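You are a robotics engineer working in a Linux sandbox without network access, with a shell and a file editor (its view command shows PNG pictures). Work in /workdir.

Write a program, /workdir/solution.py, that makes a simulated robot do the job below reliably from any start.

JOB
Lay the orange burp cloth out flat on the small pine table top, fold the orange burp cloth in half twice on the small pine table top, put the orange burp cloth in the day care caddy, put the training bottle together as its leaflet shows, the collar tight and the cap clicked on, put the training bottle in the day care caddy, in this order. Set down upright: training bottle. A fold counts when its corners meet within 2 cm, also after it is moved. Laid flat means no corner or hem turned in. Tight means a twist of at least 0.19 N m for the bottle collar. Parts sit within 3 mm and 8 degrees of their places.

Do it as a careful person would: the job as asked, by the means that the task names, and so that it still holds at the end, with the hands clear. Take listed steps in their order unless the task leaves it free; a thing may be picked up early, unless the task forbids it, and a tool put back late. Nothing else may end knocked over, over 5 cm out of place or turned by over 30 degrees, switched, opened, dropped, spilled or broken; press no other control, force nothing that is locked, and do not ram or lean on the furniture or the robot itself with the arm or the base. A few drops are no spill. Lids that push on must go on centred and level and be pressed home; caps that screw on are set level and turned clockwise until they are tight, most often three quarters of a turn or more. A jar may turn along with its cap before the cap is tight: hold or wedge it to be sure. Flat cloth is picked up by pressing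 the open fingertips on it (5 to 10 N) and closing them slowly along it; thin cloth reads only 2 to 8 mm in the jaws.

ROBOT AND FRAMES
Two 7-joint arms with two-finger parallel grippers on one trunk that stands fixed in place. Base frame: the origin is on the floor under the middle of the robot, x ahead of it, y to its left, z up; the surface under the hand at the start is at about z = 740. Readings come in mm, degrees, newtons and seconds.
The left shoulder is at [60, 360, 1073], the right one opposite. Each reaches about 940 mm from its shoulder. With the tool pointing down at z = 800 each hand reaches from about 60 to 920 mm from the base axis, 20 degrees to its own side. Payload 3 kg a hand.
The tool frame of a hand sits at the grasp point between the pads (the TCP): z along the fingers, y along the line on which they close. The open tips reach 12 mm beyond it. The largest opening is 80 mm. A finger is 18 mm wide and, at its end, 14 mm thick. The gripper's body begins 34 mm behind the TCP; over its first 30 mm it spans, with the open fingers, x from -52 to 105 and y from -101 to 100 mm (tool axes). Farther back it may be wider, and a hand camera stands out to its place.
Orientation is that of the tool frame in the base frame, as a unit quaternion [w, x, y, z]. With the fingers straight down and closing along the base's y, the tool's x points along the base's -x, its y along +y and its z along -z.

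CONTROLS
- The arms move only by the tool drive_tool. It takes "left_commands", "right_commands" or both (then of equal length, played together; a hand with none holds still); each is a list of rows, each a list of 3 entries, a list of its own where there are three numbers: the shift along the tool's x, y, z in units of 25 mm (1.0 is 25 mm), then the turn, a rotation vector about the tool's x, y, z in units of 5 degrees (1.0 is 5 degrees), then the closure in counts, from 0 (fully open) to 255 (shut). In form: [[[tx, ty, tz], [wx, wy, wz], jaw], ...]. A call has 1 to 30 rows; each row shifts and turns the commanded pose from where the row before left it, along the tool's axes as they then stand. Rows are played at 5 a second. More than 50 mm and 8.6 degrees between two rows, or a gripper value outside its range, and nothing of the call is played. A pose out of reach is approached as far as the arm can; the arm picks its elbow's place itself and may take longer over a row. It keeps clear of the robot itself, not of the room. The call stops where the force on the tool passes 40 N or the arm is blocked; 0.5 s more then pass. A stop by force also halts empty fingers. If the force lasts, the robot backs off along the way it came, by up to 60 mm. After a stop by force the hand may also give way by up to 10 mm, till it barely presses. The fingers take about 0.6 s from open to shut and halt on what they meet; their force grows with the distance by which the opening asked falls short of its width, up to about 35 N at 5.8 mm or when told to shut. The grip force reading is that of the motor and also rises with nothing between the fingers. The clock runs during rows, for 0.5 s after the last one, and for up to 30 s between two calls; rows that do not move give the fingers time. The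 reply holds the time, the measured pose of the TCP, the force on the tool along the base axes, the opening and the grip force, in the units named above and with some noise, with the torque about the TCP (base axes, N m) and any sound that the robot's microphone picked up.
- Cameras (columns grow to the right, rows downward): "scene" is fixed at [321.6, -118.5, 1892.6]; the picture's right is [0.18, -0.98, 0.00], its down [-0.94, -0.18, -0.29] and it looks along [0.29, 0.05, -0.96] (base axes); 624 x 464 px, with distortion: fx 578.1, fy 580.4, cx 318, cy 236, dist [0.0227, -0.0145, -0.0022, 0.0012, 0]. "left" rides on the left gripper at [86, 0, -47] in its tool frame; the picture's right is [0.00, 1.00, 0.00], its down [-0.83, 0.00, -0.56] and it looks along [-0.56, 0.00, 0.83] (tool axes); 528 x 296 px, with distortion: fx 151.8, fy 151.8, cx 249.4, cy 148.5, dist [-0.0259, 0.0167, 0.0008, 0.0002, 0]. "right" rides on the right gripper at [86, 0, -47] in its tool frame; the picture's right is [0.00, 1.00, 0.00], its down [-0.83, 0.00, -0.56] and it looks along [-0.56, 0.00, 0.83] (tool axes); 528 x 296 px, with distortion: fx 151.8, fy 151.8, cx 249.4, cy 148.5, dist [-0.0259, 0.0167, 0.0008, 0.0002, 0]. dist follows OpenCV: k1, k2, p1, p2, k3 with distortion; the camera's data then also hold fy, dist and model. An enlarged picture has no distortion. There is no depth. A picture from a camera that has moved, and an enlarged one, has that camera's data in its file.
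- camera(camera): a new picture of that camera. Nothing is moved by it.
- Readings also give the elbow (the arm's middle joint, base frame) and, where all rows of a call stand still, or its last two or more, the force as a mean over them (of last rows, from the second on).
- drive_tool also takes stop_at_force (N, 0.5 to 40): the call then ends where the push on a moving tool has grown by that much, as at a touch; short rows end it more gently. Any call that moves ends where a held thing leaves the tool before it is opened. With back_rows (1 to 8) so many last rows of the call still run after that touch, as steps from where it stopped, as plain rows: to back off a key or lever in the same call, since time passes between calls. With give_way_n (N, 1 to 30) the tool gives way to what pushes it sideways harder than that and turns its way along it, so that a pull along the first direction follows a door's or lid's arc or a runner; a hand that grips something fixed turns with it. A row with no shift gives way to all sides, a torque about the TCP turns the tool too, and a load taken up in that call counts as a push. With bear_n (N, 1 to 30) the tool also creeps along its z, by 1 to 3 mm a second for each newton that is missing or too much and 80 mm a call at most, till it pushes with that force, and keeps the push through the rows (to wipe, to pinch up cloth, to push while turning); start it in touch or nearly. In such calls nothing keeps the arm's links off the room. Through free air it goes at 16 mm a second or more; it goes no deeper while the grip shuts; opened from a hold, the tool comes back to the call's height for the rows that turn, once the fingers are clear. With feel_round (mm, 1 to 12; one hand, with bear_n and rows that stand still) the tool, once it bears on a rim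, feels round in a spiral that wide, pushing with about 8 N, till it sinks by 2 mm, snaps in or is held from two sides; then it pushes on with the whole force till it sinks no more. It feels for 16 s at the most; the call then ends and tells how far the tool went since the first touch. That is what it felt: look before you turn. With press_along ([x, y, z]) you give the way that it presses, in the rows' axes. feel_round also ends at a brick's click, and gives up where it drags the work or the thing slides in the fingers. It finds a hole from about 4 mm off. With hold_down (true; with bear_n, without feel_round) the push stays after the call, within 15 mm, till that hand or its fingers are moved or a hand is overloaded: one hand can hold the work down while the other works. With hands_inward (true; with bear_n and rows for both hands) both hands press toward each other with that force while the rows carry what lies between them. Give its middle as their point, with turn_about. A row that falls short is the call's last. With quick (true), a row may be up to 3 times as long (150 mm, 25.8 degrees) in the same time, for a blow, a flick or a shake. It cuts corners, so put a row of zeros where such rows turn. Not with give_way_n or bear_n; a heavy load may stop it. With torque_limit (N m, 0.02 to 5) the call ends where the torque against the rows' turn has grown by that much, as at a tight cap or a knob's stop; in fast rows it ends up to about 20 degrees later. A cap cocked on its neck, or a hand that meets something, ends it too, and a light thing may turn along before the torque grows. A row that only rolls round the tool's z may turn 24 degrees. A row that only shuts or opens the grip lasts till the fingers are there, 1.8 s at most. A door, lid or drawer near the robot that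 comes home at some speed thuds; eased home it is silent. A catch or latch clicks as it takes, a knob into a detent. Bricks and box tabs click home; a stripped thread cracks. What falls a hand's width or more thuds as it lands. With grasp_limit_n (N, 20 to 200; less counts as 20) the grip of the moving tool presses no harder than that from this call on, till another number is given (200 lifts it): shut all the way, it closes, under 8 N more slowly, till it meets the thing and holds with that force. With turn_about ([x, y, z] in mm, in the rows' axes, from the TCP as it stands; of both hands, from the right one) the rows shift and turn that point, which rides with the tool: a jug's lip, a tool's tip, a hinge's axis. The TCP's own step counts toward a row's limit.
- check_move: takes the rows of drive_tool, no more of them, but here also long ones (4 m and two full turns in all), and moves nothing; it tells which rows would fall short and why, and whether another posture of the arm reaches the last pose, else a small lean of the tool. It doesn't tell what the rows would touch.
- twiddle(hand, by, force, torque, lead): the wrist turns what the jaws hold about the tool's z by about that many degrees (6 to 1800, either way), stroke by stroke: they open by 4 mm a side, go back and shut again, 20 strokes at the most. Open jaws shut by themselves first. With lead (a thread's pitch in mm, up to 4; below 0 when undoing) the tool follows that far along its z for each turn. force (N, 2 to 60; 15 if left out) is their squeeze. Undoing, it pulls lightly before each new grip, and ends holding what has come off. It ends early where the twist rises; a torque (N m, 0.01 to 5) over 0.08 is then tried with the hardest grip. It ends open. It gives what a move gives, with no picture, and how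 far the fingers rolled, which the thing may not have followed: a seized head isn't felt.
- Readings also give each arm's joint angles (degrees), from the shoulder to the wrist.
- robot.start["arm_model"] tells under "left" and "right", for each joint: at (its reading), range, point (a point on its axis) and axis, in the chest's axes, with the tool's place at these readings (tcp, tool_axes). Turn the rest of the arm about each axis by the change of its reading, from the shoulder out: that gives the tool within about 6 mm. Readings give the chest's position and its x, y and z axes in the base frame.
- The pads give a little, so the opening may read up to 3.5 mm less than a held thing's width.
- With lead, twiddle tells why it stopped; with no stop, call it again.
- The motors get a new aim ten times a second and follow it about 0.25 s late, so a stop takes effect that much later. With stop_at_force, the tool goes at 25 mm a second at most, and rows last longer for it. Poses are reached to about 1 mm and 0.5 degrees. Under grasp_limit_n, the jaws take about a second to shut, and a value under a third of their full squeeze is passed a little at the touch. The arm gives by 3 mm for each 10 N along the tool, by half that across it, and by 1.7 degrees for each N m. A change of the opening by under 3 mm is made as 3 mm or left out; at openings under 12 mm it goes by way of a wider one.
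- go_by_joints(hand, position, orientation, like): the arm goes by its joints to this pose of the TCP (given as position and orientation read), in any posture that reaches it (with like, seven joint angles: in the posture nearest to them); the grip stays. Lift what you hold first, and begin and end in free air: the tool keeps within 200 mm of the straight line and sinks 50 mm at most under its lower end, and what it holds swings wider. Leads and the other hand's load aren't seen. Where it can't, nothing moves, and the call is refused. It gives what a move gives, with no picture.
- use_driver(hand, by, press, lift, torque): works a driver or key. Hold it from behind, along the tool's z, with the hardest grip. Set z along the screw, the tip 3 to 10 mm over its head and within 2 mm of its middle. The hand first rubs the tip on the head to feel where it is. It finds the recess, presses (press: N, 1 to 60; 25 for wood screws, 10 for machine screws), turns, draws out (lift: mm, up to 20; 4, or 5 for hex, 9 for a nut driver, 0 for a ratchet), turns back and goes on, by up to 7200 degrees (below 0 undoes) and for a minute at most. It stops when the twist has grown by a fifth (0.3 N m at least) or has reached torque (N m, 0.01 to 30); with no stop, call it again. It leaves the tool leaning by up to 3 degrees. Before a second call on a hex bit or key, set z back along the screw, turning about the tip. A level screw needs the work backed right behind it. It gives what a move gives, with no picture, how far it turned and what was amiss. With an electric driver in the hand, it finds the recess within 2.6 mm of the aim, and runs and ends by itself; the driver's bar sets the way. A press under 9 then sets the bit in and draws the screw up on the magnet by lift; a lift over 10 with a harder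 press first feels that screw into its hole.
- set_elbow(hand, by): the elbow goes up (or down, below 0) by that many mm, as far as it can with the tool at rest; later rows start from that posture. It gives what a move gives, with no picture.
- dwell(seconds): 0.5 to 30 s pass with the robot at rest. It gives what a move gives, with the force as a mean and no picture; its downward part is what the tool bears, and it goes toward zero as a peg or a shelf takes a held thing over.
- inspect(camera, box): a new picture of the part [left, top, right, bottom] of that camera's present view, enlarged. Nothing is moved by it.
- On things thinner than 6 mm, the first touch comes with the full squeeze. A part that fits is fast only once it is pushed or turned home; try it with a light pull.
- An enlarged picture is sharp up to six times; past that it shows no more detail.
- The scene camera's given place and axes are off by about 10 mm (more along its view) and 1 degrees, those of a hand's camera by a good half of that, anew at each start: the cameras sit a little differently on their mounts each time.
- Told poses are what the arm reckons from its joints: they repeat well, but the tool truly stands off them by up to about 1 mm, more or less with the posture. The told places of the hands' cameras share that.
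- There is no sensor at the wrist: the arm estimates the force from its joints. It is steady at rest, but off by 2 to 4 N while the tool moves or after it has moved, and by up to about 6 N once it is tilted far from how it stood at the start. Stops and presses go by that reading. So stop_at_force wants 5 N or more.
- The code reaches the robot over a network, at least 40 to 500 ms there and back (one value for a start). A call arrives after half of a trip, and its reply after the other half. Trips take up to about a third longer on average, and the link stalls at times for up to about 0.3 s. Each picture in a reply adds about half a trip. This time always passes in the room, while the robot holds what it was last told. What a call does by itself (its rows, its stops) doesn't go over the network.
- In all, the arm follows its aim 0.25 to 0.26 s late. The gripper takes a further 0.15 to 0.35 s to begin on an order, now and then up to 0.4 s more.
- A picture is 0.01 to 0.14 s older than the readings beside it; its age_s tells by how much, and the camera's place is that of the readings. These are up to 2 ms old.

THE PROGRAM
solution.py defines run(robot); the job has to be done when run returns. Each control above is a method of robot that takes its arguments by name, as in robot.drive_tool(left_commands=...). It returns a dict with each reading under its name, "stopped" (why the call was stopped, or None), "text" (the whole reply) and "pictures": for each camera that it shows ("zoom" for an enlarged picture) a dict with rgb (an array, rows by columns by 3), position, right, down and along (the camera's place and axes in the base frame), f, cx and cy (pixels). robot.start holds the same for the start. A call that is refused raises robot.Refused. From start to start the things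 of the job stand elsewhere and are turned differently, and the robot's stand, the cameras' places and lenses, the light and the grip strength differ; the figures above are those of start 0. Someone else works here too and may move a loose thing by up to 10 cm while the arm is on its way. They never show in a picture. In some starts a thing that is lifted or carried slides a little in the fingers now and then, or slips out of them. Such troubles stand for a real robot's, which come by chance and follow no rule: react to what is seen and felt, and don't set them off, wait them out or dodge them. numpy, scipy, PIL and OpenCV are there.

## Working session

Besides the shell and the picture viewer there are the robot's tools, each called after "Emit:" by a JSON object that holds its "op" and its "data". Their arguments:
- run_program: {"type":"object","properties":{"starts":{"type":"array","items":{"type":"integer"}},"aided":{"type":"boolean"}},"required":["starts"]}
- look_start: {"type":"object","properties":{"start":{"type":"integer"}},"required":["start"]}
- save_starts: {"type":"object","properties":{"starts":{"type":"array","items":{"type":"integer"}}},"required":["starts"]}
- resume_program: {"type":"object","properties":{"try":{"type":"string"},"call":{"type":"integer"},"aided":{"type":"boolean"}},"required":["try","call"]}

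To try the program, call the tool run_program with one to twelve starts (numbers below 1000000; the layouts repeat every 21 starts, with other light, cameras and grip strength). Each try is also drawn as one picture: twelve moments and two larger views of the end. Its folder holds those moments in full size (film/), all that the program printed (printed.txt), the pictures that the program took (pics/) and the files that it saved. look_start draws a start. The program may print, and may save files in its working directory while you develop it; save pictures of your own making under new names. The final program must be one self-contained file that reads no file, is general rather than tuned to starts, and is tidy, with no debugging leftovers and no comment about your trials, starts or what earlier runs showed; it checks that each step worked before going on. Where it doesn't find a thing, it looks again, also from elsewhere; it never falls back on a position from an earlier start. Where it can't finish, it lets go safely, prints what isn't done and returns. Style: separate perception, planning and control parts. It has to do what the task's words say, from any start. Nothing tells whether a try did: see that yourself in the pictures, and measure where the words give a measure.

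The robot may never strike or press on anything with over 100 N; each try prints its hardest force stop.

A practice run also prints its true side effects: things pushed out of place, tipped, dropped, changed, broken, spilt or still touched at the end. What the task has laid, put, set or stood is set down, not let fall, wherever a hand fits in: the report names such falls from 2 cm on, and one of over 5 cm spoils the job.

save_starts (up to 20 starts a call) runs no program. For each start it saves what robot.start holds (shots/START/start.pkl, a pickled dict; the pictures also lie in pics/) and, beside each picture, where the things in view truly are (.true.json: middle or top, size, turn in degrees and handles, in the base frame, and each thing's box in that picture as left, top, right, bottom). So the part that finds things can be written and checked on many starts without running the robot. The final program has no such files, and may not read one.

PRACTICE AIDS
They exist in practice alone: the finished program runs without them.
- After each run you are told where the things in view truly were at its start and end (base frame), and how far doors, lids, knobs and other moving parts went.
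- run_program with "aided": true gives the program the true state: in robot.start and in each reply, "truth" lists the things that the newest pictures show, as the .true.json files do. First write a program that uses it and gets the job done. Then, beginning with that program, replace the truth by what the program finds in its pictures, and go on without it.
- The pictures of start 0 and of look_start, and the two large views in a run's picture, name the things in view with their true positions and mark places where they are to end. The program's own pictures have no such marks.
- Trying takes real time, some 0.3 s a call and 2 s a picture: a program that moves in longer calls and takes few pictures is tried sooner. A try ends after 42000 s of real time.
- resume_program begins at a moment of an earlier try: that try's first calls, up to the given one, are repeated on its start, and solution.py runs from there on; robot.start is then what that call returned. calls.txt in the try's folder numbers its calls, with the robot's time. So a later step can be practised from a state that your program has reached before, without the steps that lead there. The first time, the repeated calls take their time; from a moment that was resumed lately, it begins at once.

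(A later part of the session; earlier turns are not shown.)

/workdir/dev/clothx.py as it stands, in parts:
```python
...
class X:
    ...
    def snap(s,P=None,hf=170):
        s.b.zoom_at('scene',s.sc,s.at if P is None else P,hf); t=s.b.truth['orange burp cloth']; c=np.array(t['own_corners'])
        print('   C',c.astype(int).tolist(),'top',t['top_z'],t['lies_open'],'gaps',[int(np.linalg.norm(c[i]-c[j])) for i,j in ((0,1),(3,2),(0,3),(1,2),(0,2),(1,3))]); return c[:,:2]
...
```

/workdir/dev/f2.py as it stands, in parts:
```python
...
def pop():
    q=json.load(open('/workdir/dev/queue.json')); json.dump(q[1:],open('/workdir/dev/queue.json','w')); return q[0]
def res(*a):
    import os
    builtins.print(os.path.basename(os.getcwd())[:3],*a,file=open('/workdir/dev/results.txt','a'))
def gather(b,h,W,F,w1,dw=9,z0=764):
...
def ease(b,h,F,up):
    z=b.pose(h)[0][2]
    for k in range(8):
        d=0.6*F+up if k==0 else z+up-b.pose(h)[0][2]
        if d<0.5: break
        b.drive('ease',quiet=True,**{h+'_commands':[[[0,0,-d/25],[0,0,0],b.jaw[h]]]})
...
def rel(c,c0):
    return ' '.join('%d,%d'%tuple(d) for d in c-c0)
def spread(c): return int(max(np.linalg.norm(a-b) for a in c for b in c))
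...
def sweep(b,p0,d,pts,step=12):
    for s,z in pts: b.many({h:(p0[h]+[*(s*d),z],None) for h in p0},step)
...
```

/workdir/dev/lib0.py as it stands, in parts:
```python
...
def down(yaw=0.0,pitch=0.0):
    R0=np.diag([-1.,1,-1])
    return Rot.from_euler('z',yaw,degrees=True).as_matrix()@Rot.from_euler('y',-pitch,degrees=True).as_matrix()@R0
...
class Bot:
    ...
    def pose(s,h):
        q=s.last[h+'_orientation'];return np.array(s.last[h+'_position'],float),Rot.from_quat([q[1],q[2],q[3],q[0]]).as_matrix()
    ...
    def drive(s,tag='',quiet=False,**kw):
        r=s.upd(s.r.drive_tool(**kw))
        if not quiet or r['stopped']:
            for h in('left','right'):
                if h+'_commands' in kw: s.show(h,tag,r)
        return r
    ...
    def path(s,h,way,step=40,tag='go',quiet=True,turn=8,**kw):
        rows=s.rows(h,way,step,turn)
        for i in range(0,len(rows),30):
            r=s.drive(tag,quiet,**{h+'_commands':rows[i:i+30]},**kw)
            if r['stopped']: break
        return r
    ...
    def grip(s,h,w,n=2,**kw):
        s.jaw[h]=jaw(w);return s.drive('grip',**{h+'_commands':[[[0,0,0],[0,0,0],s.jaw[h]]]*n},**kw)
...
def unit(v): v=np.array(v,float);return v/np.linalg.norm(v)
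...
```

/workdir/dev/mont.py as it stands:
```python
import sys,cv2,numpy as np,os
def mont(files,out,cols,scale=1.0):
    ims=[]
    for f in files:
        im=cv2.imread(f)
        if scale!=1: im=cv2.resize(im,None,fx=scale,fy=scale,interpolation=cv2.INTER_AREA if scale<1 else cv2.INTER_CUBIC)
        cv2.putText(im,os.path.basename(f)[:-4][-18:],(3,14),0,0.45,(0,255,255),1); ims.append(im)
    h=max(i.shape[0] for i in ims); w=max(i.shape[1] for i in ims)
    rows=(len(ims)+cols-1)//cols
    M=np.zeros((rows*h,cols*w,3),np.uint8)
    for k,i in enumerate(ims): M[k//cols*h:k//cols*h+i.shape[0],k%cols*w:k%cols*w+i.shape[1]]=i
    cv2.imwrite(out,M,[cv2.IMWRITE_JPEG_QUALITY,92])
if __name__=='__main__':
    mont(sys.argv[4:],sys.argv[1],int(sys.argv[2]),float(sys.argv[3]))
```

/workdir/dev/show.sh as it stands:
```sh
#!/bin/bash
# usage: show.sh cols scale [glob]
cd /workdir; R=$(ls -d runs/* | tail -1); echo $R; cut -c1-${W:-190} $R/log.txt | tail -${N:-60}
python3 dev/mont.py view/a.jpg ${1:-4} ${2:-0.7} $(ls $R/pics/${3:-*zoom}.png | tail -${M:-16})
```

```bash
cd /workdir; cat > solution.py <<'E'
import sys; sys.path.insert(0,'/workdir/dev')
from f2 import *
def run(robot):
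    x=X(robot); b=x.b; h='right'; b.jaw={'left':255,'right':255}
    for e in pop():
        o=dict(dx=70,W=78,F=12,w1=36,up=10,bias=0); o.update(e)
        c=c0=x.snap()
        v=unit(c[2]+c[3]-c[0]-c[1]); u=np.array([v[1],-v[0]]); yaw=np.degrees(np.arctan2(u[1],u[0])); M=np.array([u,v]).T
        P=c.mean(0)+o['dx']*u+o['bias']*v; b.jaw[h]=jaw(o['W'])
        def loc(c): return ((c-b.pose(h)[0][:2])@M).round().astype(int).tolist()
        for z in (800,785): b.go(h,[*P,z],down(yaw),25)
        b.go(h,[*P,770],None,10); res(e,'before',loc(c))
        gather(b,h,o['W'],o['F'],o['w1']); ease(b,h,o['F'],o['up']); p=b.pose(h)[0]
        c=x.snap([*P,760],80); res('    gather',loc(c),b.truth['orange burp cloth']['top_z'])
        b.grip(h,0,n=3); b.go(h,[*p[:2],753+85],None,12); c=x.snap([*P,790],120); L=np.array(loc(c))
        res('    lift',b.last[h+'_width'],loc(c),'asym',L[:,1].sum()/2,'skew',(L[2:,0].sum()-L[:2,0].sum())/2,b.truth['orange burp cloth']['top_z'])
        b.go(h,[*p[:2],765],None,8); b.grip(h,14,n=1,quiet=True)
        b.drive('touch',quiet=True,**{h+'_commands':[[[0,0,1.5/25],[0,0,0],b.jaw[h]]]*20},stop_at_force=5)
        ws=[14,14,25,36,47,58,69,79]; b.multi({h:[(None,None)]*len(ws)},ws,bear_n=8); ease(b,h,8,20); b.rel(h,[0,0,30])
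E
echo '[[{"bias":-4},{"bias":0},{"bias":4},{"bias":8}]]' > dev/queue.json; : > dev/results.txt
```

```text
(no output)
```

Emit:
{"op": "resume_program", "data": {"try": "029_start15", "call": 72, "aided": true}}

```text
start 15: the program ran to its end; ended at 235 s after 80 calls; force stops 0; side effects: none; picture: runs/037_start15/film.png
truly, at the start (base frame, mm): orange burp cloth middle [606.0, -102.0, 751.0], its own corners [[505.0, -196.0, 741.0], [737.0, -275.0, 746.0], [709.0, -6.0, 741.0], [475.0, 71.0, 742.0]], 59% lying open; small pine table top top [760.0, -82.0, 740.0], turned 90.0 degrees; day caddy top [620.0, -395.0, 744.0], turned -90.0 degrees; training bottle middle [621.0, 231.0, 789.0], turned 8.0 degrees; name band middle [774.0, 111.0, 749.0], turned 20.0 degrees; handle ring middle [487.0, 285.0, 757.0], turned -90.0 degrees; air vent middle [473.0, 146.0, 751.0], turned 128.0 degrees; bottle nipple middle [608.0, 148.0, 758.0], turned 151.0 degrees; bottle collar middle [636.0, 323.0, 752.0], turned -114.0 degrees; travel cap middle [807.0, 231.0, 761.0], turned -62.0 degrees; day care caddy middle [620.0, -395.0, 770.0], turned -90.0 degrees; lemon bar middle [550.0, 483.0, 754.0], turned -89.0 degrees; chocolate chip blondie middle [660.0, 483.0, 754.0], turned -93.0 degrees; small baking sheet middle [605.0, 520.0, 746.0], turned -90.0 degrees; fudge brownie middle [550.0, 558.0, 754.0], turned -87.0 degrees; raspberry bar middle [660.0, 558.0, 754.0], turned -91.0 degrees
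truly, at the end (base frame, mm): orange burp cloth middle [629.0, -67.0, 745.0], its own corners [[588.0, -229.0, 741.0], [582.0, -215.0, 741.0], [559.0, 62.0, 741.0], [554.0, 68.0, 741.0]], 39% lying open; small pine table top top [760.0, -82.0, 740.0], turned 90.0 degrees; training bottle middle [621.0, 231.0, 789.0], turned 8.0 degrees; name band middle [776.0, 112.0, 749.0], turned 19.0 degrees; handle ring middle [487.0, 285.0, 757.0], turned -90.0 degrees; air vent middle [473.0, 146.0, 751.0], turned 128.0 degrees; bottle nipple middle [608.0, 148.0, 758.0], turned 151.0 degrees; bottle collar middle [636.0, 323.0, 752.0], turned -114.0 degrees; travel cap middle [807.0, 231.0, 761.0], turned -62.0 degrees; bottle leaflet middle [960.0, -11.0, 873.0], turned -90.0 degrees; day care caddy middle [620.0, -395.0, 770.0], turned -90.0 degrees
```

```bash
cd /workdir; cat dev/results.txt; N=1 dev/show.sh 6 0.45
```

```text
037 {'bias': -4} before [[-71, -182], [-67, -185], [-65, 192], [-73, 191]]
037     gather [[-68, -161], [-65, -163], [-64, 171], [-72, 172]] 771.0
037     lift 2.5 [[-74, -97], [-71, -100], [-69, 125], [-79, 123]] asym 25.5 skew -1.5 851.0
037 {'bias': 0} before [[-69, -153], [-69, -148], [-66, 150], [-73, 152]]
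037     gather [[-69, -131], [-69, -126], [-64, 131], [-72, 133]] 781.0
037     lift 2.8 [[-69, -121], [-68, -116], [-77, 88], [-83, 89]] asym -30.0 skew -11.5 861.0
037 {'bias': 4} before [[-69, -149], [-70, -142], [-67, 135], [-72, 137]]
037     gather [[-68, -128], [-69, -120], [-69, 123], [-75, 124]] 771.0
037     lift 2.5 [[-72, -104], [-73, -97], [-71, 100], [-76, 102]] asym 0.5 skew -1.0 848.0
037 {'bias': 8} before [[-69, -155], [-71, -144], [-68, 133], [-72, 138]]
037     gather [[-64, -135], [-66, -124], [-62, 119], [-67, 125]] 776.0
037     lift 2.2 [[-64, -119], [-65, -108], [-64, 102], [-70, 108]] asym -8.5 skew -2.5 840.0
runs/037_start15
[231.3/433] touch right [630.1, -64.0, 757.0] F=[-0.4, -0.5, 1.2] w=14.3 g=0.2 ['stopped in row 8 (right hand): the force on the tool changed by as muc']
```

View /workdir/view/a.jpg

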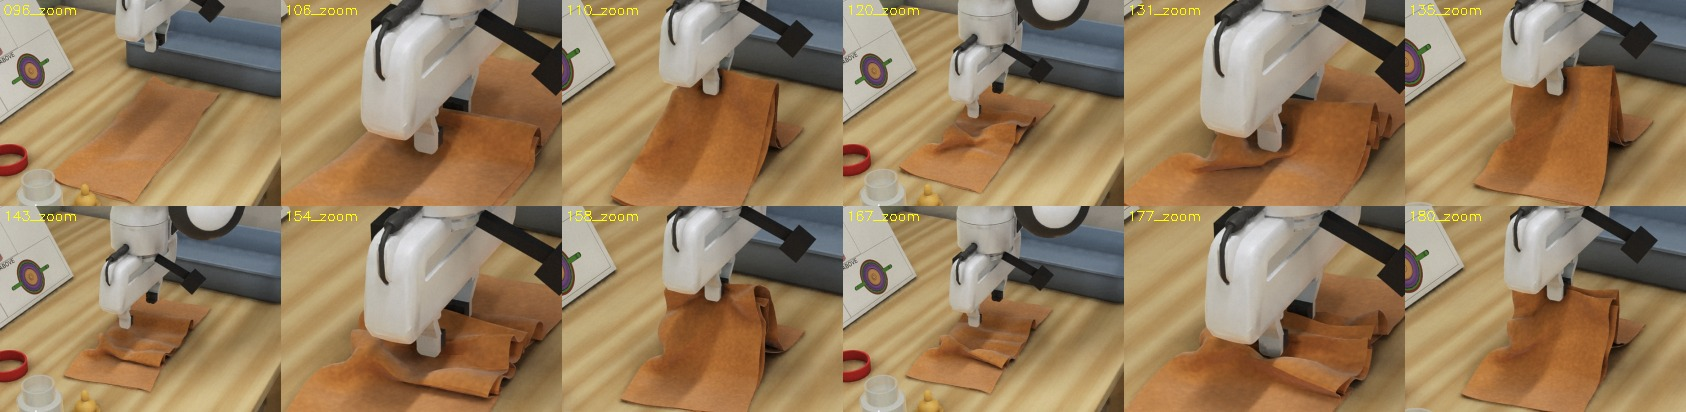

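```bash
cd /workdir; cat >> dev/f2.py <<'E'
def run2(robot):
    o=dict(dx=70,bias=0,stages=[(50,26,0)],up=0,lay=1); o.update(e:=pop()); res(e)
    x=X(robot); b=x.b; h='right'; c=x.snap(); b.jaw={'left':255,'right':255}
    v=unit(c[2]+c[3]-c[0]-c[1]); u=np.array([v[1],-v[0]]); yaw=np.degrees(np.arctan2(u[1],u[0])); M=np.array([u,v]).T
    P=c.mean(0)+o['dx']*u+o['bias']*v; b.jaw[h]=jaw(o['stages'][0][0])
    def loc(c): return ((c-b.pose(h)[0][:2])@M).round().astype(int).tolist()
    for z in (850,785): b.go(h,[*P,z],down(yaw),25)
    for k,(W,F,w1) in enumerate(o['stages']):
        if k: b.grip(h,W,n=1,quiet=True)
        gather(b,h,W,F,w1,dw=o.get('dw',8),z0=764 if k==0 else b.pose(h)[0][2])
        if k+1<len(o['stages']): ease(b,h,F,6)
        res('  stage',b.last[h+'_width'],loc(x.snap([*P,760],80)),b.truth['orange burp cloth']['top_z'])
    if w1>0: ease(b,h,F,o['up']); b.grip(h,0,n=3)
    p0={h:np.array([*P,753])}
    b.rel(h,[0,0,25],8); sweep(b,p0,v,[(0,215)],14); x.snap(); C=np.array(b.truth['orange burp cloth']['own_corners'])
    res('  hang',b.last[h+'_width'],np.c_[np.array(loc(C[:,:2]))[:,0],b.pose(h)[0][2]-C[:,2]].round().astype(int).tolist())
    if o['lay']:
        sweep(b,p0,v,[(-140,215)],25); sweep(b,p0,v,[(-140,180),(-100,160),(60,35),(90,15)])
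        b.grip(h,20,n=1,quiet=True); b.rel(h,[*(40*v),12],6); b.rel(h,[0,0,150],30); c=x.snap([*(P+[0,30]),750],130)
        res('  final',spread(c),rel(c,c.mean(0)))
E
cat > solution.py <<'E'
import sys; sys.path.insert(0,'/workdir/dev')
from f2 import run2 as run
E
echo '[{"stages":[[50,26,0]]},{"stages":[[78,14,58],[42,14,0]]},{"stages":[[78,26,0]]}]' > dev/queue.json; : > dev/results.txt
```

```text
(no output)
```

Emit:
{"op": "resume_program", "data": {"try": "029_start15", "call": 72, "aided": true}}

```text
start 15: the program ran to its end; ended at 143 s after 22 calls; force stops 0; side effects: none; picture: runs/038_start15/film.png
truly, at the start (base frame, mm): orange burp cloth middle [606.0, -102.0, 751.0], its own corners [[505.0, -196.0, 741.0], [737.0, -275.0, 746.0], [709.0, -6.0, 741.0], [475.0, 71.0, 742.0]], 59% lying open; small pine table top top [760.0, -82.0, 740.0], turned 90.0 degrees; day caddy top [620.0, -395.0, 744.0], turned -90.0 degrees; training bottle middle [621.0, 231.0, 789.0], turned 8.0 degrees; name band middle [774.0, 111.0, 749.0], turned 20.0 degrees; handle ring middle [487.0, 285.0, 757.0], turned -90.0 degrees; air vent middle [473.0, 146.0, 751.0], turned 128.0 degrees; bottle nipple middle [608.0, 148.0, 758.0], turned 151.0 degrees; bottle collar middle [636.0, 323.0, 752.0], turned -114.0 degrees; travel cap middle [807.0, 231.0, 761.0], turned -62.0 degrees; day care caddy middle [620.0, -395.0, 770.0], turned -90.0 degrees; lemon bar middle [550.0, 483.0, 754.0], turned -89.0 degrees; chocolate chip blondie middle [660.0, 483.0, 754.0], turned -93.0 degrees; small baking sheet middle [605.0, 520.0, 746.0], turned -90.0 degrees; fudge brownie middle [550.0, 558.0, 754.0], turned -87.0 degrees; raspberry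 bar middle [660.0, 558.0, 754.0], turned -91.0 degrees
truly, at the end (base frame, mm): orange burp cloth middle [613.0, -57.0, 747.0], its own corners [[603.0, -151.0, 744.0], [539.0, -144.0, 742.0], [550.0, -140.0, 741.0], [541.0, -132.0, 741.0]], 25% lying open; small pine table top top [760.0, -82.0, 740.0], turned 90.0 degrees; training bottle middle [621.0, 231.0, 789.0], turned 8.0 degrees; name band middle [776.0, 112.0, 749.0], turned 19.0 degrees; handle ring middle [487.0, 285.0, 757.0], turned -90.0 degrees; air vent middle [473.0, 146.0, 751.0], turned 128.0 degrees; bottle nipple middle [608.0, 148.0, 758.0], turned 151.0 degrees; bottle collar middle [636.0, 323.0, 752.0], turned -114.0 degrees; travel cap middle [807.0, 231.0, 761.0], turned -62.0 degrees; bottle leaflet middle [960.0, -11.0, 873.0], turned -90.0 degrees
```

Emit:
{"op": "resume_program", "data": {"try": "029_start15", "call": 72, "aided": true}}

```text
start 15: the program ran to its end; ended at 145 s after 28 calls; force stops 0; side effects: none; picture: runs/039_start15/film.png
truly, at the start (base frame, mm): orange burp cloth middle [606.0, -102.0, 751.0], its own corners [[505.0, -196.0, 741.0], [737.0, -275.0, 746.0], [709.0, -6.0, 741.0], [475.0, 71.0, 742.0]], 59% lying open; small pine table top top [760.0, -82.0, 740.0], turned 90.0 degrees; day caddy top [620.0, -395.0, 744.0], turned -90.0 degrees; training bottle middle [621.0, 231.0, 789.0], turned 8.0 degrees; name band middle [774.0, 111.0, 749.0], turned 20.0 degrees; handle ring middle [487.0, 285.0, 757.0], turned -90.0 degrees; air vent middle [473.0, 146.0, 751.0], turned 128.0 degrees; bottle nipple middle [608.0, 148.0, 758.0], turned 151.0 degrees; bottle collar middle [636.0, 323.0, 752.0], turned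 -114.0 degrees; travel cap middle [807.0, 231.0, 761.0], turned -62.0 degrees; day care caddy middle [620.0, -395.0, 770.0], turned -90.0 degrees; lemon bar middle [550.0, 483.0, 754.0], turned -89.0 degrees; chocolate chip blondie middle [660.0, 483.0, 754.0], turned -93.0 degrees; small baking sheet middle [605.0, 520.0, 746.0], turned -90.0 degrees; fudge brownie middle [550.0, 558.0, 754.0], turned -87.0 degrees; raspberry bar middle [660.0, 558.0, 754.0], turned -91.0 degrees
truly, at the end (base frame, mm): orange burp cloth middle [635.0, -52.0, 744.0], its own corners [[550.0, -137.0, 742.0], [556.0, -140.0, 741.0], [623.0, -164.0, 741.0], [623.0, -151.0, 742.0]], 31% lying open; small pine table top top [760.0, -82.0, 740.0], turned 90.0 degrees; training bottle middle [621.0, 231.0, 789.0], turned 8.0 degrees; name band middle [776.0, 112.0, 749.0], turned 19.0 degrees; handle ring middle [487.0, 285.0, 757.0], turned -90.0 degrees; air vent middle [473.0, 146.0, 751.0], turned 128.0 degrees; bottle nipple middle [608.0, 148.0, 758.0], turned 151.0 degrees; bottle collar middle [636.0, 323.0, 752.0], turned -114.0 degrees; travel cap middle [807.0, 231.0, 761.0], turned -62.0 degrees; bottle leaflet middle [960.0, -11.0, 873.0], turned -90.0 degrees
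```

Emit:
{"op": "resume_program", "data": {"try": "029_start15", "call": 72, "aided": true}}

```text
start 15: the program ran to its end; ended at 145 s after 22 calls; force stops 1, the hardest at 42 N; side effects: none; picture: runs/040_start15/film.png
truly, at the start (base frame, mm): orange burp cloth middle [606.0, -102.0, 751.0], its own corners [[505.0, -196.0, 741.0], [737.0, -275.0, 746.0], [709.0, -6.0, 741.0], [475.0, 71.0, 742.0]], 59% lying open; small pine table top top [760.0, -82.0, 740.0], turned 90.0 degrees; day caddy top [620.0, -395.0, 744.0], turned -90.0 degrees; training bottle middle [621.0, 231.0, 789.0], turned 8.0 degrees; name band middle [774.0, 111.0, 749.0], turned 20.0 degrees; handle ring middle [487.0, 285.0, 757.0], turned -90.0 degrees; air vent middle [473.0, 146.0, 751.0], turned 128.0 degrees; bottle nipple middle [608.0, 148.0, 758.0], turned 151.0 degrees; bottle collar middle [636.0, 323.0, 752.0], turned -114.0 degrees; travel cap middle [807.0, 231.0, 761.0], turned -62.0 degrees; day care caddy middle [620.0, -395.0, 770.0], turned -90.0 degrees; lemon bar middle [550.0, 483.0, 754.0], turned -89.0 degrees; chocolate chip blondie middle [660.0, 483.0, 754.0], turned -93.0 degrees; small baking sheet middle [605.0, 520.0, 746.0], turned -90.0 degrees; fudge brownie middle [550.0, 558.0, 754.0], turned -87.0 degrees; raspberry bar middle [660.0, 558.0, 754.0], turned -91.0 degrees
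truly, at the end (base frame, mm): orange burp cloth middle [624.0, -43.0, 745.0], its own corners [[570.0, -149.0, 741.0], [573.0, -147.0, 741.0], [574.0, -130.0, 741.0], [568.0, -127.0, 741.0]], 26% lying open; small pine table top top [760.0, -82.0, 740.0], turned 90.0 degrees; training bottle middle [621.0, 231.0, 789.0], turned 8.0 degrees; name band middle [776.0, 112.0, 749.0], turned 19.0 degrees; handle ring middle [487.0, 285.0, 757.0], turned -90.0 degrees; air vent middle [473.0, 146.0, 751.0], turned 128.0 degrees; bottle nipple middle [608.0, 148.0, 758.0], turned 151.0 degrees; bottle collar middle [636.0, 323.0, 752.0], turned -114.0 degrees; travel cap middle [807.0, 231.0, 761.0], turned -62.0 degrees; bottle leaflet middle [960.0, -11.0, 873.0], turned -90.0 degrees
```

```bash
cd /workdir; cat dev/results.txt; python3 dev/mont.py view/a.jpg 3 0.6 $(for r in $(ls -d runs/* | tail -3); do ls $r/pics/*zoom.png | tail -3; done)
```

```text
038 {'stages': [[50, 26, 0]]}
038   stage 2.2 [[-102, -141], [-80, -167], [-77, 167], [-85, 164]] 784.0
038   hang 2.2 [[-30, 161], [-76, 180], [-85, 175], [-91, 171]]
038   final 64 44,-9 -19,-2 -8,1 -17,9
039 {'stages': [[78, 14, 58], [42, 14, 0]]}
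039   stage 56.6 [[-70, -176], [-66, -179], [-65, 178], [-74, 178]] 758.0
039   stage 8.1 [[-69, -162], [-65, -164], [-65, 166], [-74, 162]] 772.0
039   hang 2.5 [[-73, 176], [-65, 181], [-5, 207], [3, 198]]
039   final 77 -38,11 -32,8 35,-16 35,-3
040 {'stages': [[78, 26, 0]]}
040   stage 5.3 [[-71, -154], [-68, -157], [-71, 149], [-79, 149]] 773.0
040   hang 2.5 [[-52, 175], [-49, 177], [-55, 172], [-63, 171]]
040   final 22 -1,-10 1,-8 2,8 -3,11
```

View /workdir/view/a.jpg

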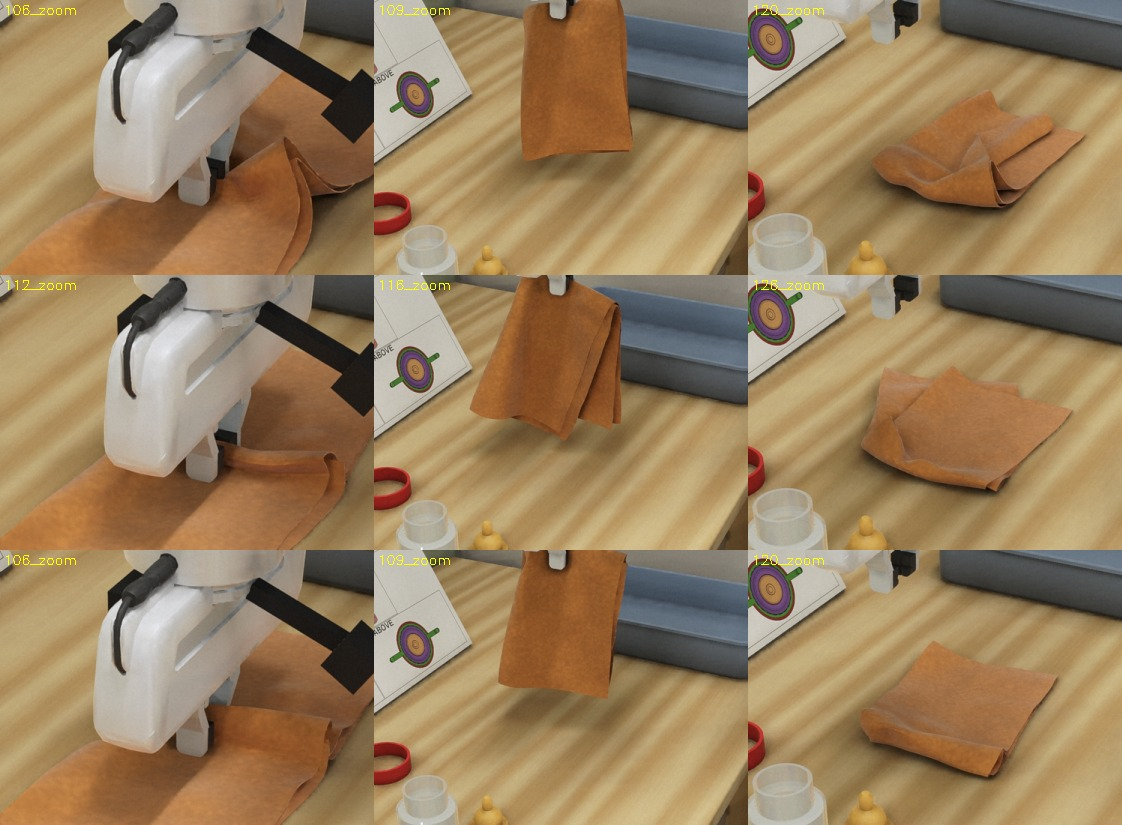

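```bash
cd /workdir; cut -c1-220 runs/040_start15/log.txt; echo '[{"stages":[[78,24,0]],"bias":-7},{"stages":[[78,20,0]],"bias":-4,"dx":64}]' > dev/queue.json; : > dev/results.txt
```

```text
   C [[565, -261, 742], [569, -264, 741], [559, 113, 741], [551, 112, 741]] top 758.0 0.52 gaps [5, 8, 373, 377, 374, 376]
[113.2/9] touch right [631.2, -72.6, 754.1] F=[-0.9, 0.4, 1.1] w=78.1 g=0.0 ['stopped in row 9 (right hand): the force on the tool changed by as muc']
[114.4/13] multi right [632.5, -71.6, 753.8] F=[-4.8, -2.4, 24.0] w=78.4 g=0.0 
[118.1/27] multi right [634.4, -70.4, 754.3] F=[-0.4, 0.5, -0.3] w=31.4 g=0.1 ['stopped in row 6 (right hand): the held thing left the tool; the comma']
[124.8/51] multi right [637.9, -68.9, 753.8] F=[-5.2, -2.1, 26.1] w=5.3 g=8.8 
   C [[572, -225, 742], [575, -228, 741], [562, 78, 741], [554, 77, 741]] top 773.0 0.41 gaps [4, 8, 302, 306, 303, 305]
[125.9/57] go right [638.1, -68.7, 754.1] F=[-1.5, 0.4, 1.3] w=2.5 g=43.5 ['stopped in row 2 (right hand): the force on the tool passed its limit ']
   C [[581, -96, 793], [583, -88, 791], [577, -71, 796], [569, -69, 797]] top 989.0 0.08 gaps [8, 8, 29, 18, 25, 24]
   C [[570, -149, 741], [573, -147, 741], [574, -130, 741], [568, -127, 741]] top 773.0 0.26 gaps [3, 6, 22, 17, 19, 20]
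```

Emit:
{"op": "resume_program", "data": {"try": "029_start15", "call": 72, "aided": true}}

```text
start 15: the program ran to its end; ended at 146 s after 23 calls; force stops 1, the hardest at 51 N; side effects: none; picture: runs/041_start15/film.png
truly, at the start (base frame, mm): orange burp cloth middle [606.0, -102.0, 751.0], its own corners [[505.0, -196.0, 741.0], [737.0, -275.0, 746.0], [709.0, -6.0, 741.0], [475.0, 71.0, 742.0]], 59% lying open; small pine table top top [760.0, -82.0, 740.0], turned 90.0 degrees; day caddy top [620.0, -395.0, 744.0], turned -90.0 degrees; training bottle middle [621.0, 231.0, 789.0], turned 8.0 degrees; name band middle [774.0, 111.0, 749.0], turned 20.0 degrees; handle ring middle [487.0, 285.0, 757.0], turned -90.0 degrees; air vent middle [473.0, 146.0, 751.0], turned 128.0 degrees; bottle nipple middle [608.0, 148.0, 758.0], turned 151.0 degrees; bottle collar middle [636.0, 323.0, 752.0], turned -114.0 degrees; travel cap middle [807.0, 231.0, 761.0], turned -62.0 degrees; day care caddy middle [620.0, -395.0, 770.0], turned -90.0 degrees; lemon bar middle [550.0, 483.0, 754.0], turned -89.0 degrees; chocolate chip blondie middle [660.0, 483.0, 754.0], turned -93.0 degrees; small baking sheet middle [605.0, 520.0, 746.0], turned -90.0 degrees; fudge brownie middle [550.0, 558.0, 754.0], turned -87.0 degrees; raspberry bar middle [660.0, 558.0, 754.0], turned -91.0 degrees
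truly, at the end (base frame, mm): orange burp cloth middle [620.0, -45.0, 746.0], its own corners [[571.0, -126.0, 744.0], [570.0, -128.0, 743.0], [565.0, -153.0, 741.0], [558.0, -146.0, 741.0]], 28% lying open; small pine table top top [760.0, -82.0, 740.0], turned 90.0 degrees; training bottle middle [621.0, 231.0, 789.0], turned 8.0 degrees; name band middle [776.0, 112.0, 749.0], turned 19.0 degrees; handle ring middle [487.0, 285.0, 757.0], turned -90.0 degrees; air vent middle [473.0, 146.0, 751.0], turned 128.0 degrees; bottle nipple middle [608.0, 148.0, 758.0], turned 151.0 degrees; bottle collar middle [636.0, 323.0, 752.0], turned -114.0 degrees; travel cap middle [807.0, 231.0, 761.0], turned -62.0 degrees; bottle leaflet middle [960.0, -11.0, 873.0], turned -90.0 degrees
```

Emit:
{"op": "resume_program", "data": {"try": "029_start15", "call": 72, "aided": true}}

```text
start 15: the program ran to its end; ended at 146 s after 21 calls; force stops 0; side effects: none; picture: runs/042_start15/film.png
truly, at the start (base frame, mm): orange burp cloth middle [606.0, -102.0, 751.0], its own corners [[505.0, -196.0, 741.0], [737.0, -275.0, 746.0], [709.0, -6.0, 741.0], [475.0, 71.0, 742.0]], 59% lying open; small pine table top top [760.0, -82.0, 740.0], turned 90.0 degrees; day caddy top [620.0, -395.0, 744.0], turned -90.0 degrees; training bottle middle [621.0, 231.0, 789.0], turned 8.0 degrees; name band middle [774.0, 111.0, 749.0], turned 20.0 degrees; handle ring middle [487.0, 285.0, 757.0], turned -90.0 degrees; air vent middle [473.0, 146.0, 751.0], turned 128.0 degrees; bottle nipple middle [608.0, 148.0, 758.0], turned 151.0 degrees; bottle collar middle [636.0, 323.0, 752.0], turned -114.0 degrees; travel cap middle [807.0, 231.0, 761.0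], turned -62.0 degrees; day care caddy middle [620.0, -395.0, 770.0], turned -90.0 degrees; lemon bar middle [550.0, 483.0, 754.0], turned -89.0 degrees; chocolate chip blondie middle [660.0, 483.0, 754.0], turned -93.0 degrees; small baking sheet middle [605.0, 520.0, 746.0], turned -90.0 degrees; fudge brownie middle [550.0, 558.0, 754.0], turned -87.0 degrees; raspberry bar middle [660.0, 558.0, 754.0], turned -91.0 degrees
truly, at the end (base frame, mm): orange burp cloth middle [617.0, -38.0, 747.0], its own corners [[548.0, -129.0, 741.0], [546.0, -122.0, 741.0], [560.0, -126.0, 741.0], [564.0, -119.0, 741.0]], 24% lying open; small pine table top top [760.0, -82.0, 740.0], turned 90.0 degrees; training bottle middle [621.0, 231.0, 789.0], turned 8.0 degrees; name band middle [776.0, 112.0, 749.0], turned 19.0 degrees; handle ring middle [487.0, 285.0, 757.0], turned -90.0 degrees; air vent middle [473.0, 146.0, 751.0], turned 128.0 degrees; bottle nipple middle [608.0, 148.0, 758.0], turned 151.0 degrees; bottle collar middle [636.0, 323.0, 752.0], turned -114.0 degrees; travel cap middle [807.0, 231.0, 761.0], turned -62.0 degrees; bottle leaflet middle [960.0, -11.0, 873.0], turned -90.0 degrees
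```

```bash
cd /workdir; cat dev/results.txt; grep -h 'multi' runs/04[12]*/log.txt | cut -c1-200; python3 dev/mont.py view/a.jpg 3 0.6 $(for r in $(ls -d runs/* | tail -2); do ls $r/pics/*zoom.png | tail -3; done)
```

```text
041 {'stages': [[78, 24, 0]], 'bias': -7}
041   stage 6.7 [[-74, -145], [-71, -147], [-70, 166], [-78, 163]] 773.0
041   hang 2.5 [[-66, 158], [-66, 158], [-67, 185], [-73, 183]]
041   final 27 5,12 4,10 -1,-14 -8,-7
042 {'stages': [[78, 20, 0]], 'bias': -4, 'dx': 64}
042   stage 4.8 [[-70, -142], [-66, -145], [-63, 155], [-72, 153]] 778.0
042   hang 2.8 [[-58, 158], [-66, 152], [-60, 164], [-56, 162]]
042   final 18 -6,-5 -8,2 5,-2 9,5
[114.5/12] multi right [632.8, -78.6, 753.9] F=[-6.2, -3.0, 21.7] w=78.1 g=0.0 
[118.5/24] multi right [634.4, -78.2, 754.2] F=[-2.0, -0.4, 1.1] w=30.8 g=0.0 ['stopped in row 6 (right hand): the held thing left the tool; the comma']
[120.0/29] multi right [637.3, -76.5, 754.0] F=[-2.5, 0.5, 0.8] w=15.7 g=0.4 ['stopped in row 2 (right hand): the held thing left the tool; the comma']
[126.2/49] multi right [639.4, -75.3, 753.9] F=[-6.8, -2.6, 23.7] w=6.7 g=6.5 
[114.2/12] multi right [626.9, -75.9, 753.9] F=[-4.9, -2.6, 19.4] w=78.4 g=0.1 
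[125.1/52] multi right [628.2, -74.6, 753.6] F=[-1.4, 0.9, 20.5] w=4.8 g=3.7 
```

View /workdir/view/a.jpg

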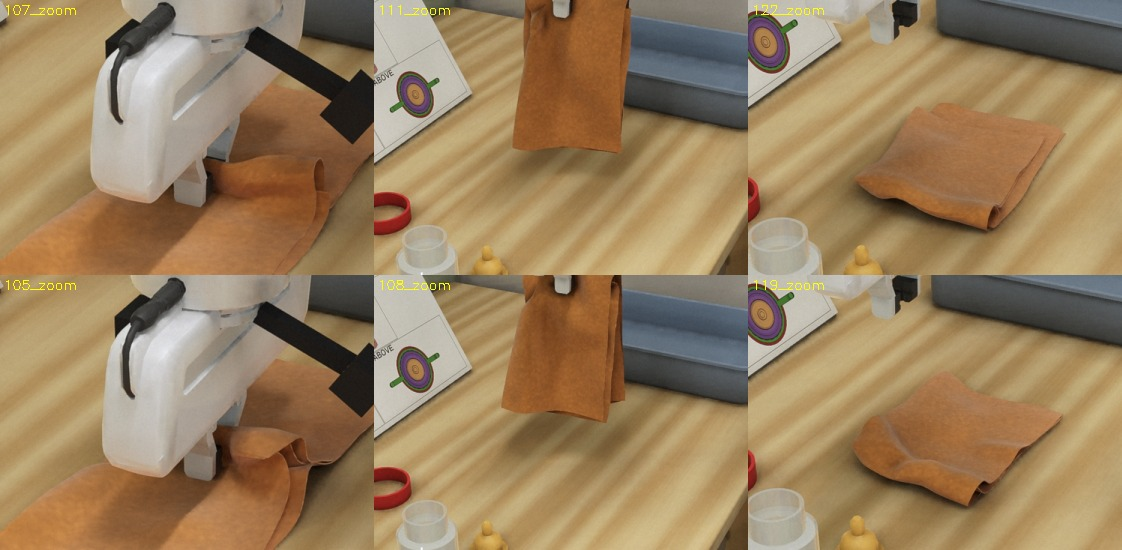

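```bash
cd /workdir; cat > solution.py <<'E'
import sys; sys.path.insert(0,'/workdir/dev')
from f2 import *
def run(robot):
    x=X(robot); b=x.b; h='right'; b.jaw={'left':255,'right':255}
    p0=b.pose(h)[0]*[1,1,0]+[0,0,753]; v=np.array([0,1.])
    def C(tag,**k):
        x.snap(**k); C=np.array(b.truth['orange burp cloth']['own_corners']); res(tag,spread(C),C.round().astype(int).tolist(),'top',b.truth['orange burp cloth']['top_z'])
    def path(pts,show=(),step=10):
        for k,p in enumerate(pts):
            q=p0+[*(p[0]*v),p[1]]; b.go(h,q,down(0),step)
            if k in show: C('  '+str(p),P=[630,-200,760],hf=110)
    path([(0,215),(-170,215),(-170,195),(-135,170),(15,40),(30,16)],[5],14)
    path([(-40,14),(-55,14),(-65,14),(-75,14),(-85,14)],[0,1,2,3,4],5)
    b.grip(h,24,n=1,quiet=True); C('open',P=[630,-200,760],hf=110); b.rel(h,[0,15,15],5); b.rel(h,[0,0,150],30); C('final',P=[630,-200,760],hf=110)
E
: > dev/results.txt
```

```text
(no output)
```

Emit:
{"op": "resume_program", "data": {"try": "030_start15", "call": 84, "aided": true}}

```text
start 15: the program ran to its end; ended at 156 s after 23 calls; force stops 0; side effects: none; picture: runs/043_start15/film.png
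truly, at the start (base frame, mm): orange burp cloth middle [606.0, -102.0, 751.0], its own corners [[505.0, -196.0, 741.0], [737.0, -275.0, 746.0], [709.0, -6.0, 741.0], [475.0, 71.0, 742.0]], 59% lying open; small pine table top top [760.0, -82.0, 740.0], turned 90.0 degrees; day caddy top [620.0, -395.0, 744.0], turned -90.0 degrees; training bottle middle [621.0, 231.0, 789.0], turned 8.0 degrees; name band middle [774.0, 111.0, 749.0], turned 20.0 degrees; handle ring middle [487.0, 285.0, 757.0], turned -90.0 degrees; air vent middle [473.0, 146.0, 751.0], turned 128.0 degrees; bottle nipple middle [608.0, 148.0, 758.0], turned 151.0 degrees; bottle collar middle [636.0, 323.0, 752.0], turned -114.0 degrees; travel cap middle [807.0, 231.0, 761.0], turned -62.0 degrees; day care caddy middle [620.0, -395.0, 770.0], turned -90.0 degrees; lemon bar middle [550.0, 483.0, 754.0], turned -89.0 degrees; chocolate chip blondie middle [660.0, 483.0, 754.0], turned -93.0 degrees; small baking sheet middle [605.0, 520.0, 746.0], turned -90.0 degrees; fudge brownie middle [550.0, 558.0, 754.0], turned -87.0 degrees; raspberry bar middle [660.0, 558.0, 754.0], turned -91.0 degrees
truly, at the end (base frame, mm): orange burp cloth middle [625.0, -208.0, 745.0], its own corners [[548.0, -282.0, 748.0], [554.0, -286.0, 745.0], [574.0, -289.0, 741.0], [562.0, -289.0, 743.0]], 25% lying open; small pine table top top [760.0, -82.0, 740.0], turned 90.0 degrees; day caddy top [620.0, -395.0, 744.0], turned -90.0 degrees; training bottle middle [621.0, 231.0, 789.0], turned 8.0 degrees; name band middle [776.0, 112.0, 749.0], turned 19.0 degrees; handle ring middle [487.0, 285.0, 757.0], turned -90.0 degrees; air vent middle [473.0, 146.0, 751.0], turned 128.0 degrees; bottle nipple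 middle [608.0, 148.0, 758.0], turned 151.0 degrees; bottle collar middle [636.0, 323.0, 752.0], turned -114.0 degrees; travel cap middle [807.0, 231.0, 761.0], turned -62.0 degrees; day care caddy middle [620.0, -395.0, 770.0], turned -90.0 degrees; bottle leaflet middle [960.0, -11.0, 873.0], turned -90.0 degrees
```

```bash
cd /workdir; cat dev/results.txt; N=1 M=8 dev/show.sh 4 0.62
```

```text
043   (30, 16) 38 [[557, -196, 742], [561, -198, 741], [585, -223, 741], [571, -210, 741]] top 776.0
043   (-40, 14) 38 [[549, -257, 742], [553, -260, 741], [575, -285, 741], [562, -271, 741]] top 775.0
043   (-55, 14) 35 [[548, -266, 742], [553, -268, 741], [575, -289, 741], [562, -279, 741]] top 775.0
043   (-65, 14) 29 [[548, -276, 746], [554, -279, 743], [574, -289, 741], [562, -289, 743]] top 775.0
043   (-75, 14) 27 [[548, -281, 747], [554, -285, 744], [574, -289, 741], [562, -289, 743]] top 774.0
043   (-85, 14) 28 [[548, -282, 749], [554, -286, 746], [574, -289, 741], [562, -289, 743]] top 775.0
043 open 28 [[548, -282, 749], [554, -286, 745], [574, -289, 741], [562, -289, 743]] top 774.0
043 final 27 [[548, -282, 748], [554, -286, 745], [574, -289, 741], [562, -289, 743]] top 772.0
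runs/043_start15
   C [[548, -282, 748], [554, -286, 745], [574, -289, 741], [562, -289, 743]] top 772.0 0.25 gaps [7, 12, 16, 20, 27, 8]
```

View /workdir/view/a.jpg

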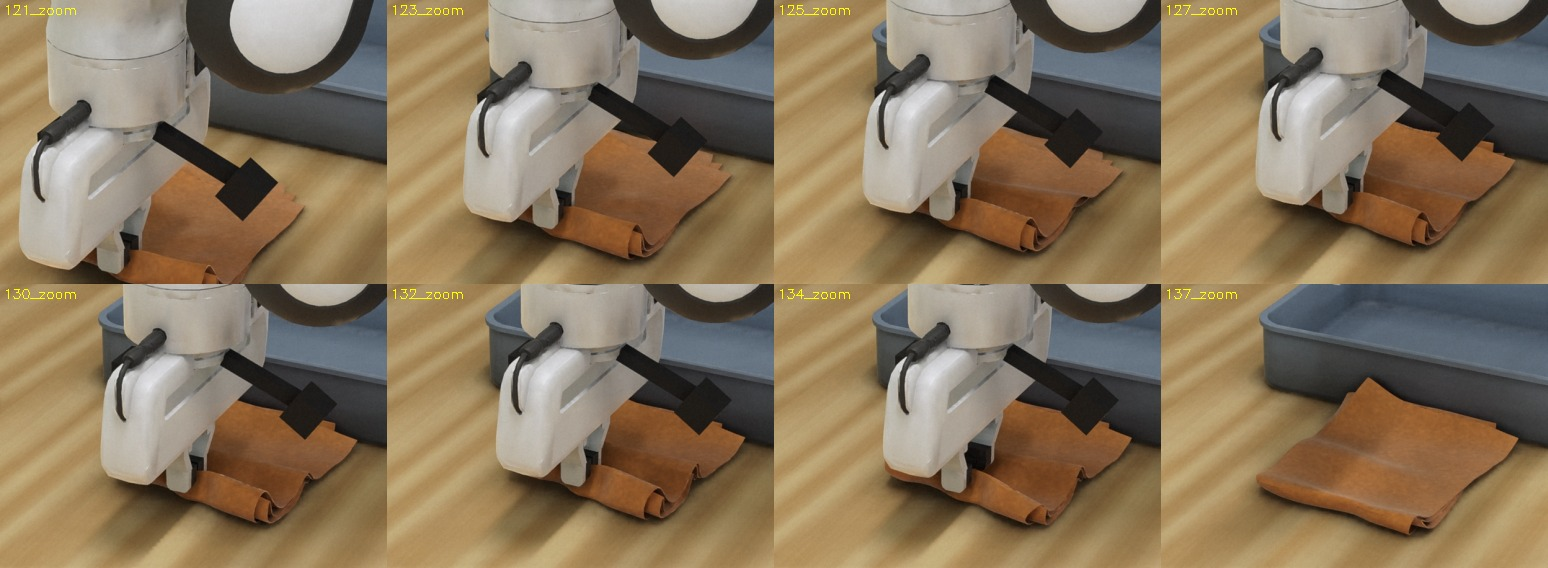

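```bash
cd /workdir; cat > solution.py <<'E'
import sys; sys.path.insert(0,'/workdir/dev')
from f2 import *
def run(robot):
    x=X(robot); b=x.b; h='right'; c=x.snap(); b.jaw={'left':255,'right':255}
    v=unit(c[2]+c[3]-c[0]-c[1]); u=np.array([v[1],-v[0]]); yaw=np.degrees(np.arctan2(u[1],u[0])); M=np.array([u,v]).T
    P=(c[2]+c[3])/2+66*u-53*v; b.jaw[h]=jaw(78); R=down(yaw)
    def C(tag,**k):
        x.snap(**k); C=np.array(b.truth['orange burp cloth']['own_corners']); res(tag,spread(C),np.c_[(C[:,:2]-P)@M,C[:,2]].round().astype(int).tolist(),'top',b.truth['orange burp cloth']['top_z']); return (C[:,:2]-P)@M
    def at(s,z,t=0,dx=0): return b.go(h,[*(P+s*v+dx*u),z],tip(R,v,-t),12)
    for z in (850,785): b.go(h,[*P,z],R,25)
    gather(b,h,78,18,36); ease(b,h,18,8); C('gather',P=[*P,760],hf=80); b.grip(h,0,n=3)
    at(-10,800); at(-40,900); at(-60,1000); at(-40,1085); C('hang',P=[*P,910],hf=210)
    at(40,1085); at(40,1062); at(5,1035); at(-165,880); L=C('lower',P=[620,-60,820],hf=170)
    yh=L[:2,1].mean(); dx=L[:2,0].mean()+66
    at(yh-170,872,0,dx); at(yh-130,860,10,dx); at(yh-90,838,25,dx); C('over',P=[620,-60,790],hf=130)
    at(yh-50,805,35,dx); C('near',P=[620,-20,770],hf=110)
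    at(yh-35,790,35,dx); C('tail',P=[620,-20,770],hf=110)
    at(yh-48,772,22,dx); C('down',P=[620,-20,770],hf=110)
    b.grip(h,24,n=1,quiet=True); b.rel(h,[0,0,120],20); C('final',P=[620,-20,760],hf=110)
E
: > dev/results.txt
```

```text
(no output)
```

Emit:
{"op": "resume_program", "data": {"try": "029_start15", "call": 72, "aided": true}}

```text
start 15: the program ran to its end; ended at 153 s after 34 calls; force stops 0; side effects: none; picture: runs/044_start15/film.png
truly, at the start (base frame, mm): orange burp cloth middle [606.0, -102.0, 751.0], its own corners [[505.0, -196.0, 741.0], [737.0, -275.0, 746.0], [709.0, -6.0, 741.0], [475.0, 71.0, 742.0]], 59% lying open; small pine table top top [760.0, -82.0, 740.0], turned 90.0 degrees; day caddy top [620.0, -395.0, 744.0], turned -90.0 degrees; training bottle middle [621.0, 231.0, 789.0], turned 8.0 degrees; name band middle [774.0, 111.0, 749.0], turned 20.0 degrees; handle ring middle [487.0, 285.0, 757.0], turned -90.0 degrees; air vent middle [473.0, 146.0, 751.0], turned 128.0 degrees; bottle nipple middle [608.0, 148.0, 758.0], turned 151.0 degrees; bottle collar middle [636.0, 323.0, 752.0], turned -114.0 degrees; travel cap middle [807.0, 231.0, 761.0], turned -62.0 degrees; day care caddy middle [620.0, -395.0, 770.0], turned -90.0 degrees; lemon bar middle [550.0, 483.0, 754.0], turned -89.0 degrees; chocolate chip blondie middle [660.0, 483.0, 754.0], turned -93.0 degrees; small baking sheet middle [605.0, 520.0, 746.0], turned -90.0 degrees; fudge brownie middle [550.0, 558.0, 754.0], turned -87.0 degrees; raspberry bar middle [660.0, 558.0, 754.0], turned -91.0 degrees
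truly, at the end (base frame, mm): orange burp cloth middle [617.0, 27.0, 747.0], its own corners [[539.0, 77.0, 741.0], [560.0, 103.0, 741.0], [558.0, 43.0, 742.0], [554.0, 65.0, 742.0]], 23% lying open; small pine table top top [760.0, -82.0, 740.0], turned 90.0 degrees; training bottle middle [621.0, 231.0, 789.0], turned 8.0 degrees; name band middle [776.0, 112.0, 749.0], turned 19.0 degrees; handle ring middle [487.0, 285.0, 757.0], turned -90.0 degrees; air vent middle [473.0, 146.0, 751.0], turned 128.0 degrees; bottle nipple middle [608.0, 148.0, 758.0], turned 151.0 degrees; bottle collar middle [636.0, 323.0, 752.0], turned -114.0 degrees; travel cap middle [807.0, 231.0, 761.0], turned -62.0 degrees; bottle leaflet middle [960.0, -11.0, 873.0], turned -90.0 degrees
```

```bash
cd /workdir; cat dev/results.txt; N=1 M=8 dev/show.sh 4 0.62
```

```text
044 gather 358 [[-70, -296, 742], [-66, -299, 741], [-55, 59, 741], [-62, 59, 741]] top 757.0
044 hang 256 [[-80, -65, 770], [-69, -51, 763], [-57, -28, 1014], [-62, -27, 1018]] top 1082.0
044 lower 204 [[-83, 18, 741], [-61, 42, 741], [-56, -150, 810], [-61, -149, 813]] top 876.0
044 over 91 [[-83, 18, 741], [-61, 43, 741], [-64, -44, 769], [-68, -41, 773]] top 836.0
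044 near 58 [[-83, 18, 741], [-61, 43, 741], [-63, -15, 743], [-66, -2, 742]] top 807.0
044 tail 58 [[-83, 18, 741], [-61, 43, 741], [-63, -15, 743], [-68, 4, 742]] top 789.0
044 down 60 [[-83, 18, 741], [-61, 43, 741], [-65, -17, 742], [-70, 6, 742]] top 781.0
044 final 60 [[-83, 18, 741], [-61, 43, 741], [-65, -17, 742], [-69, 6, 742]] top 792.0
runs/044_start15
   C [[539, 77, 741], [560, 103, 741], [558, 43, 742], [554, 65, 742]] top 792.0 0.23 gaps [33, 22, 19, 60, 38, 38]
```

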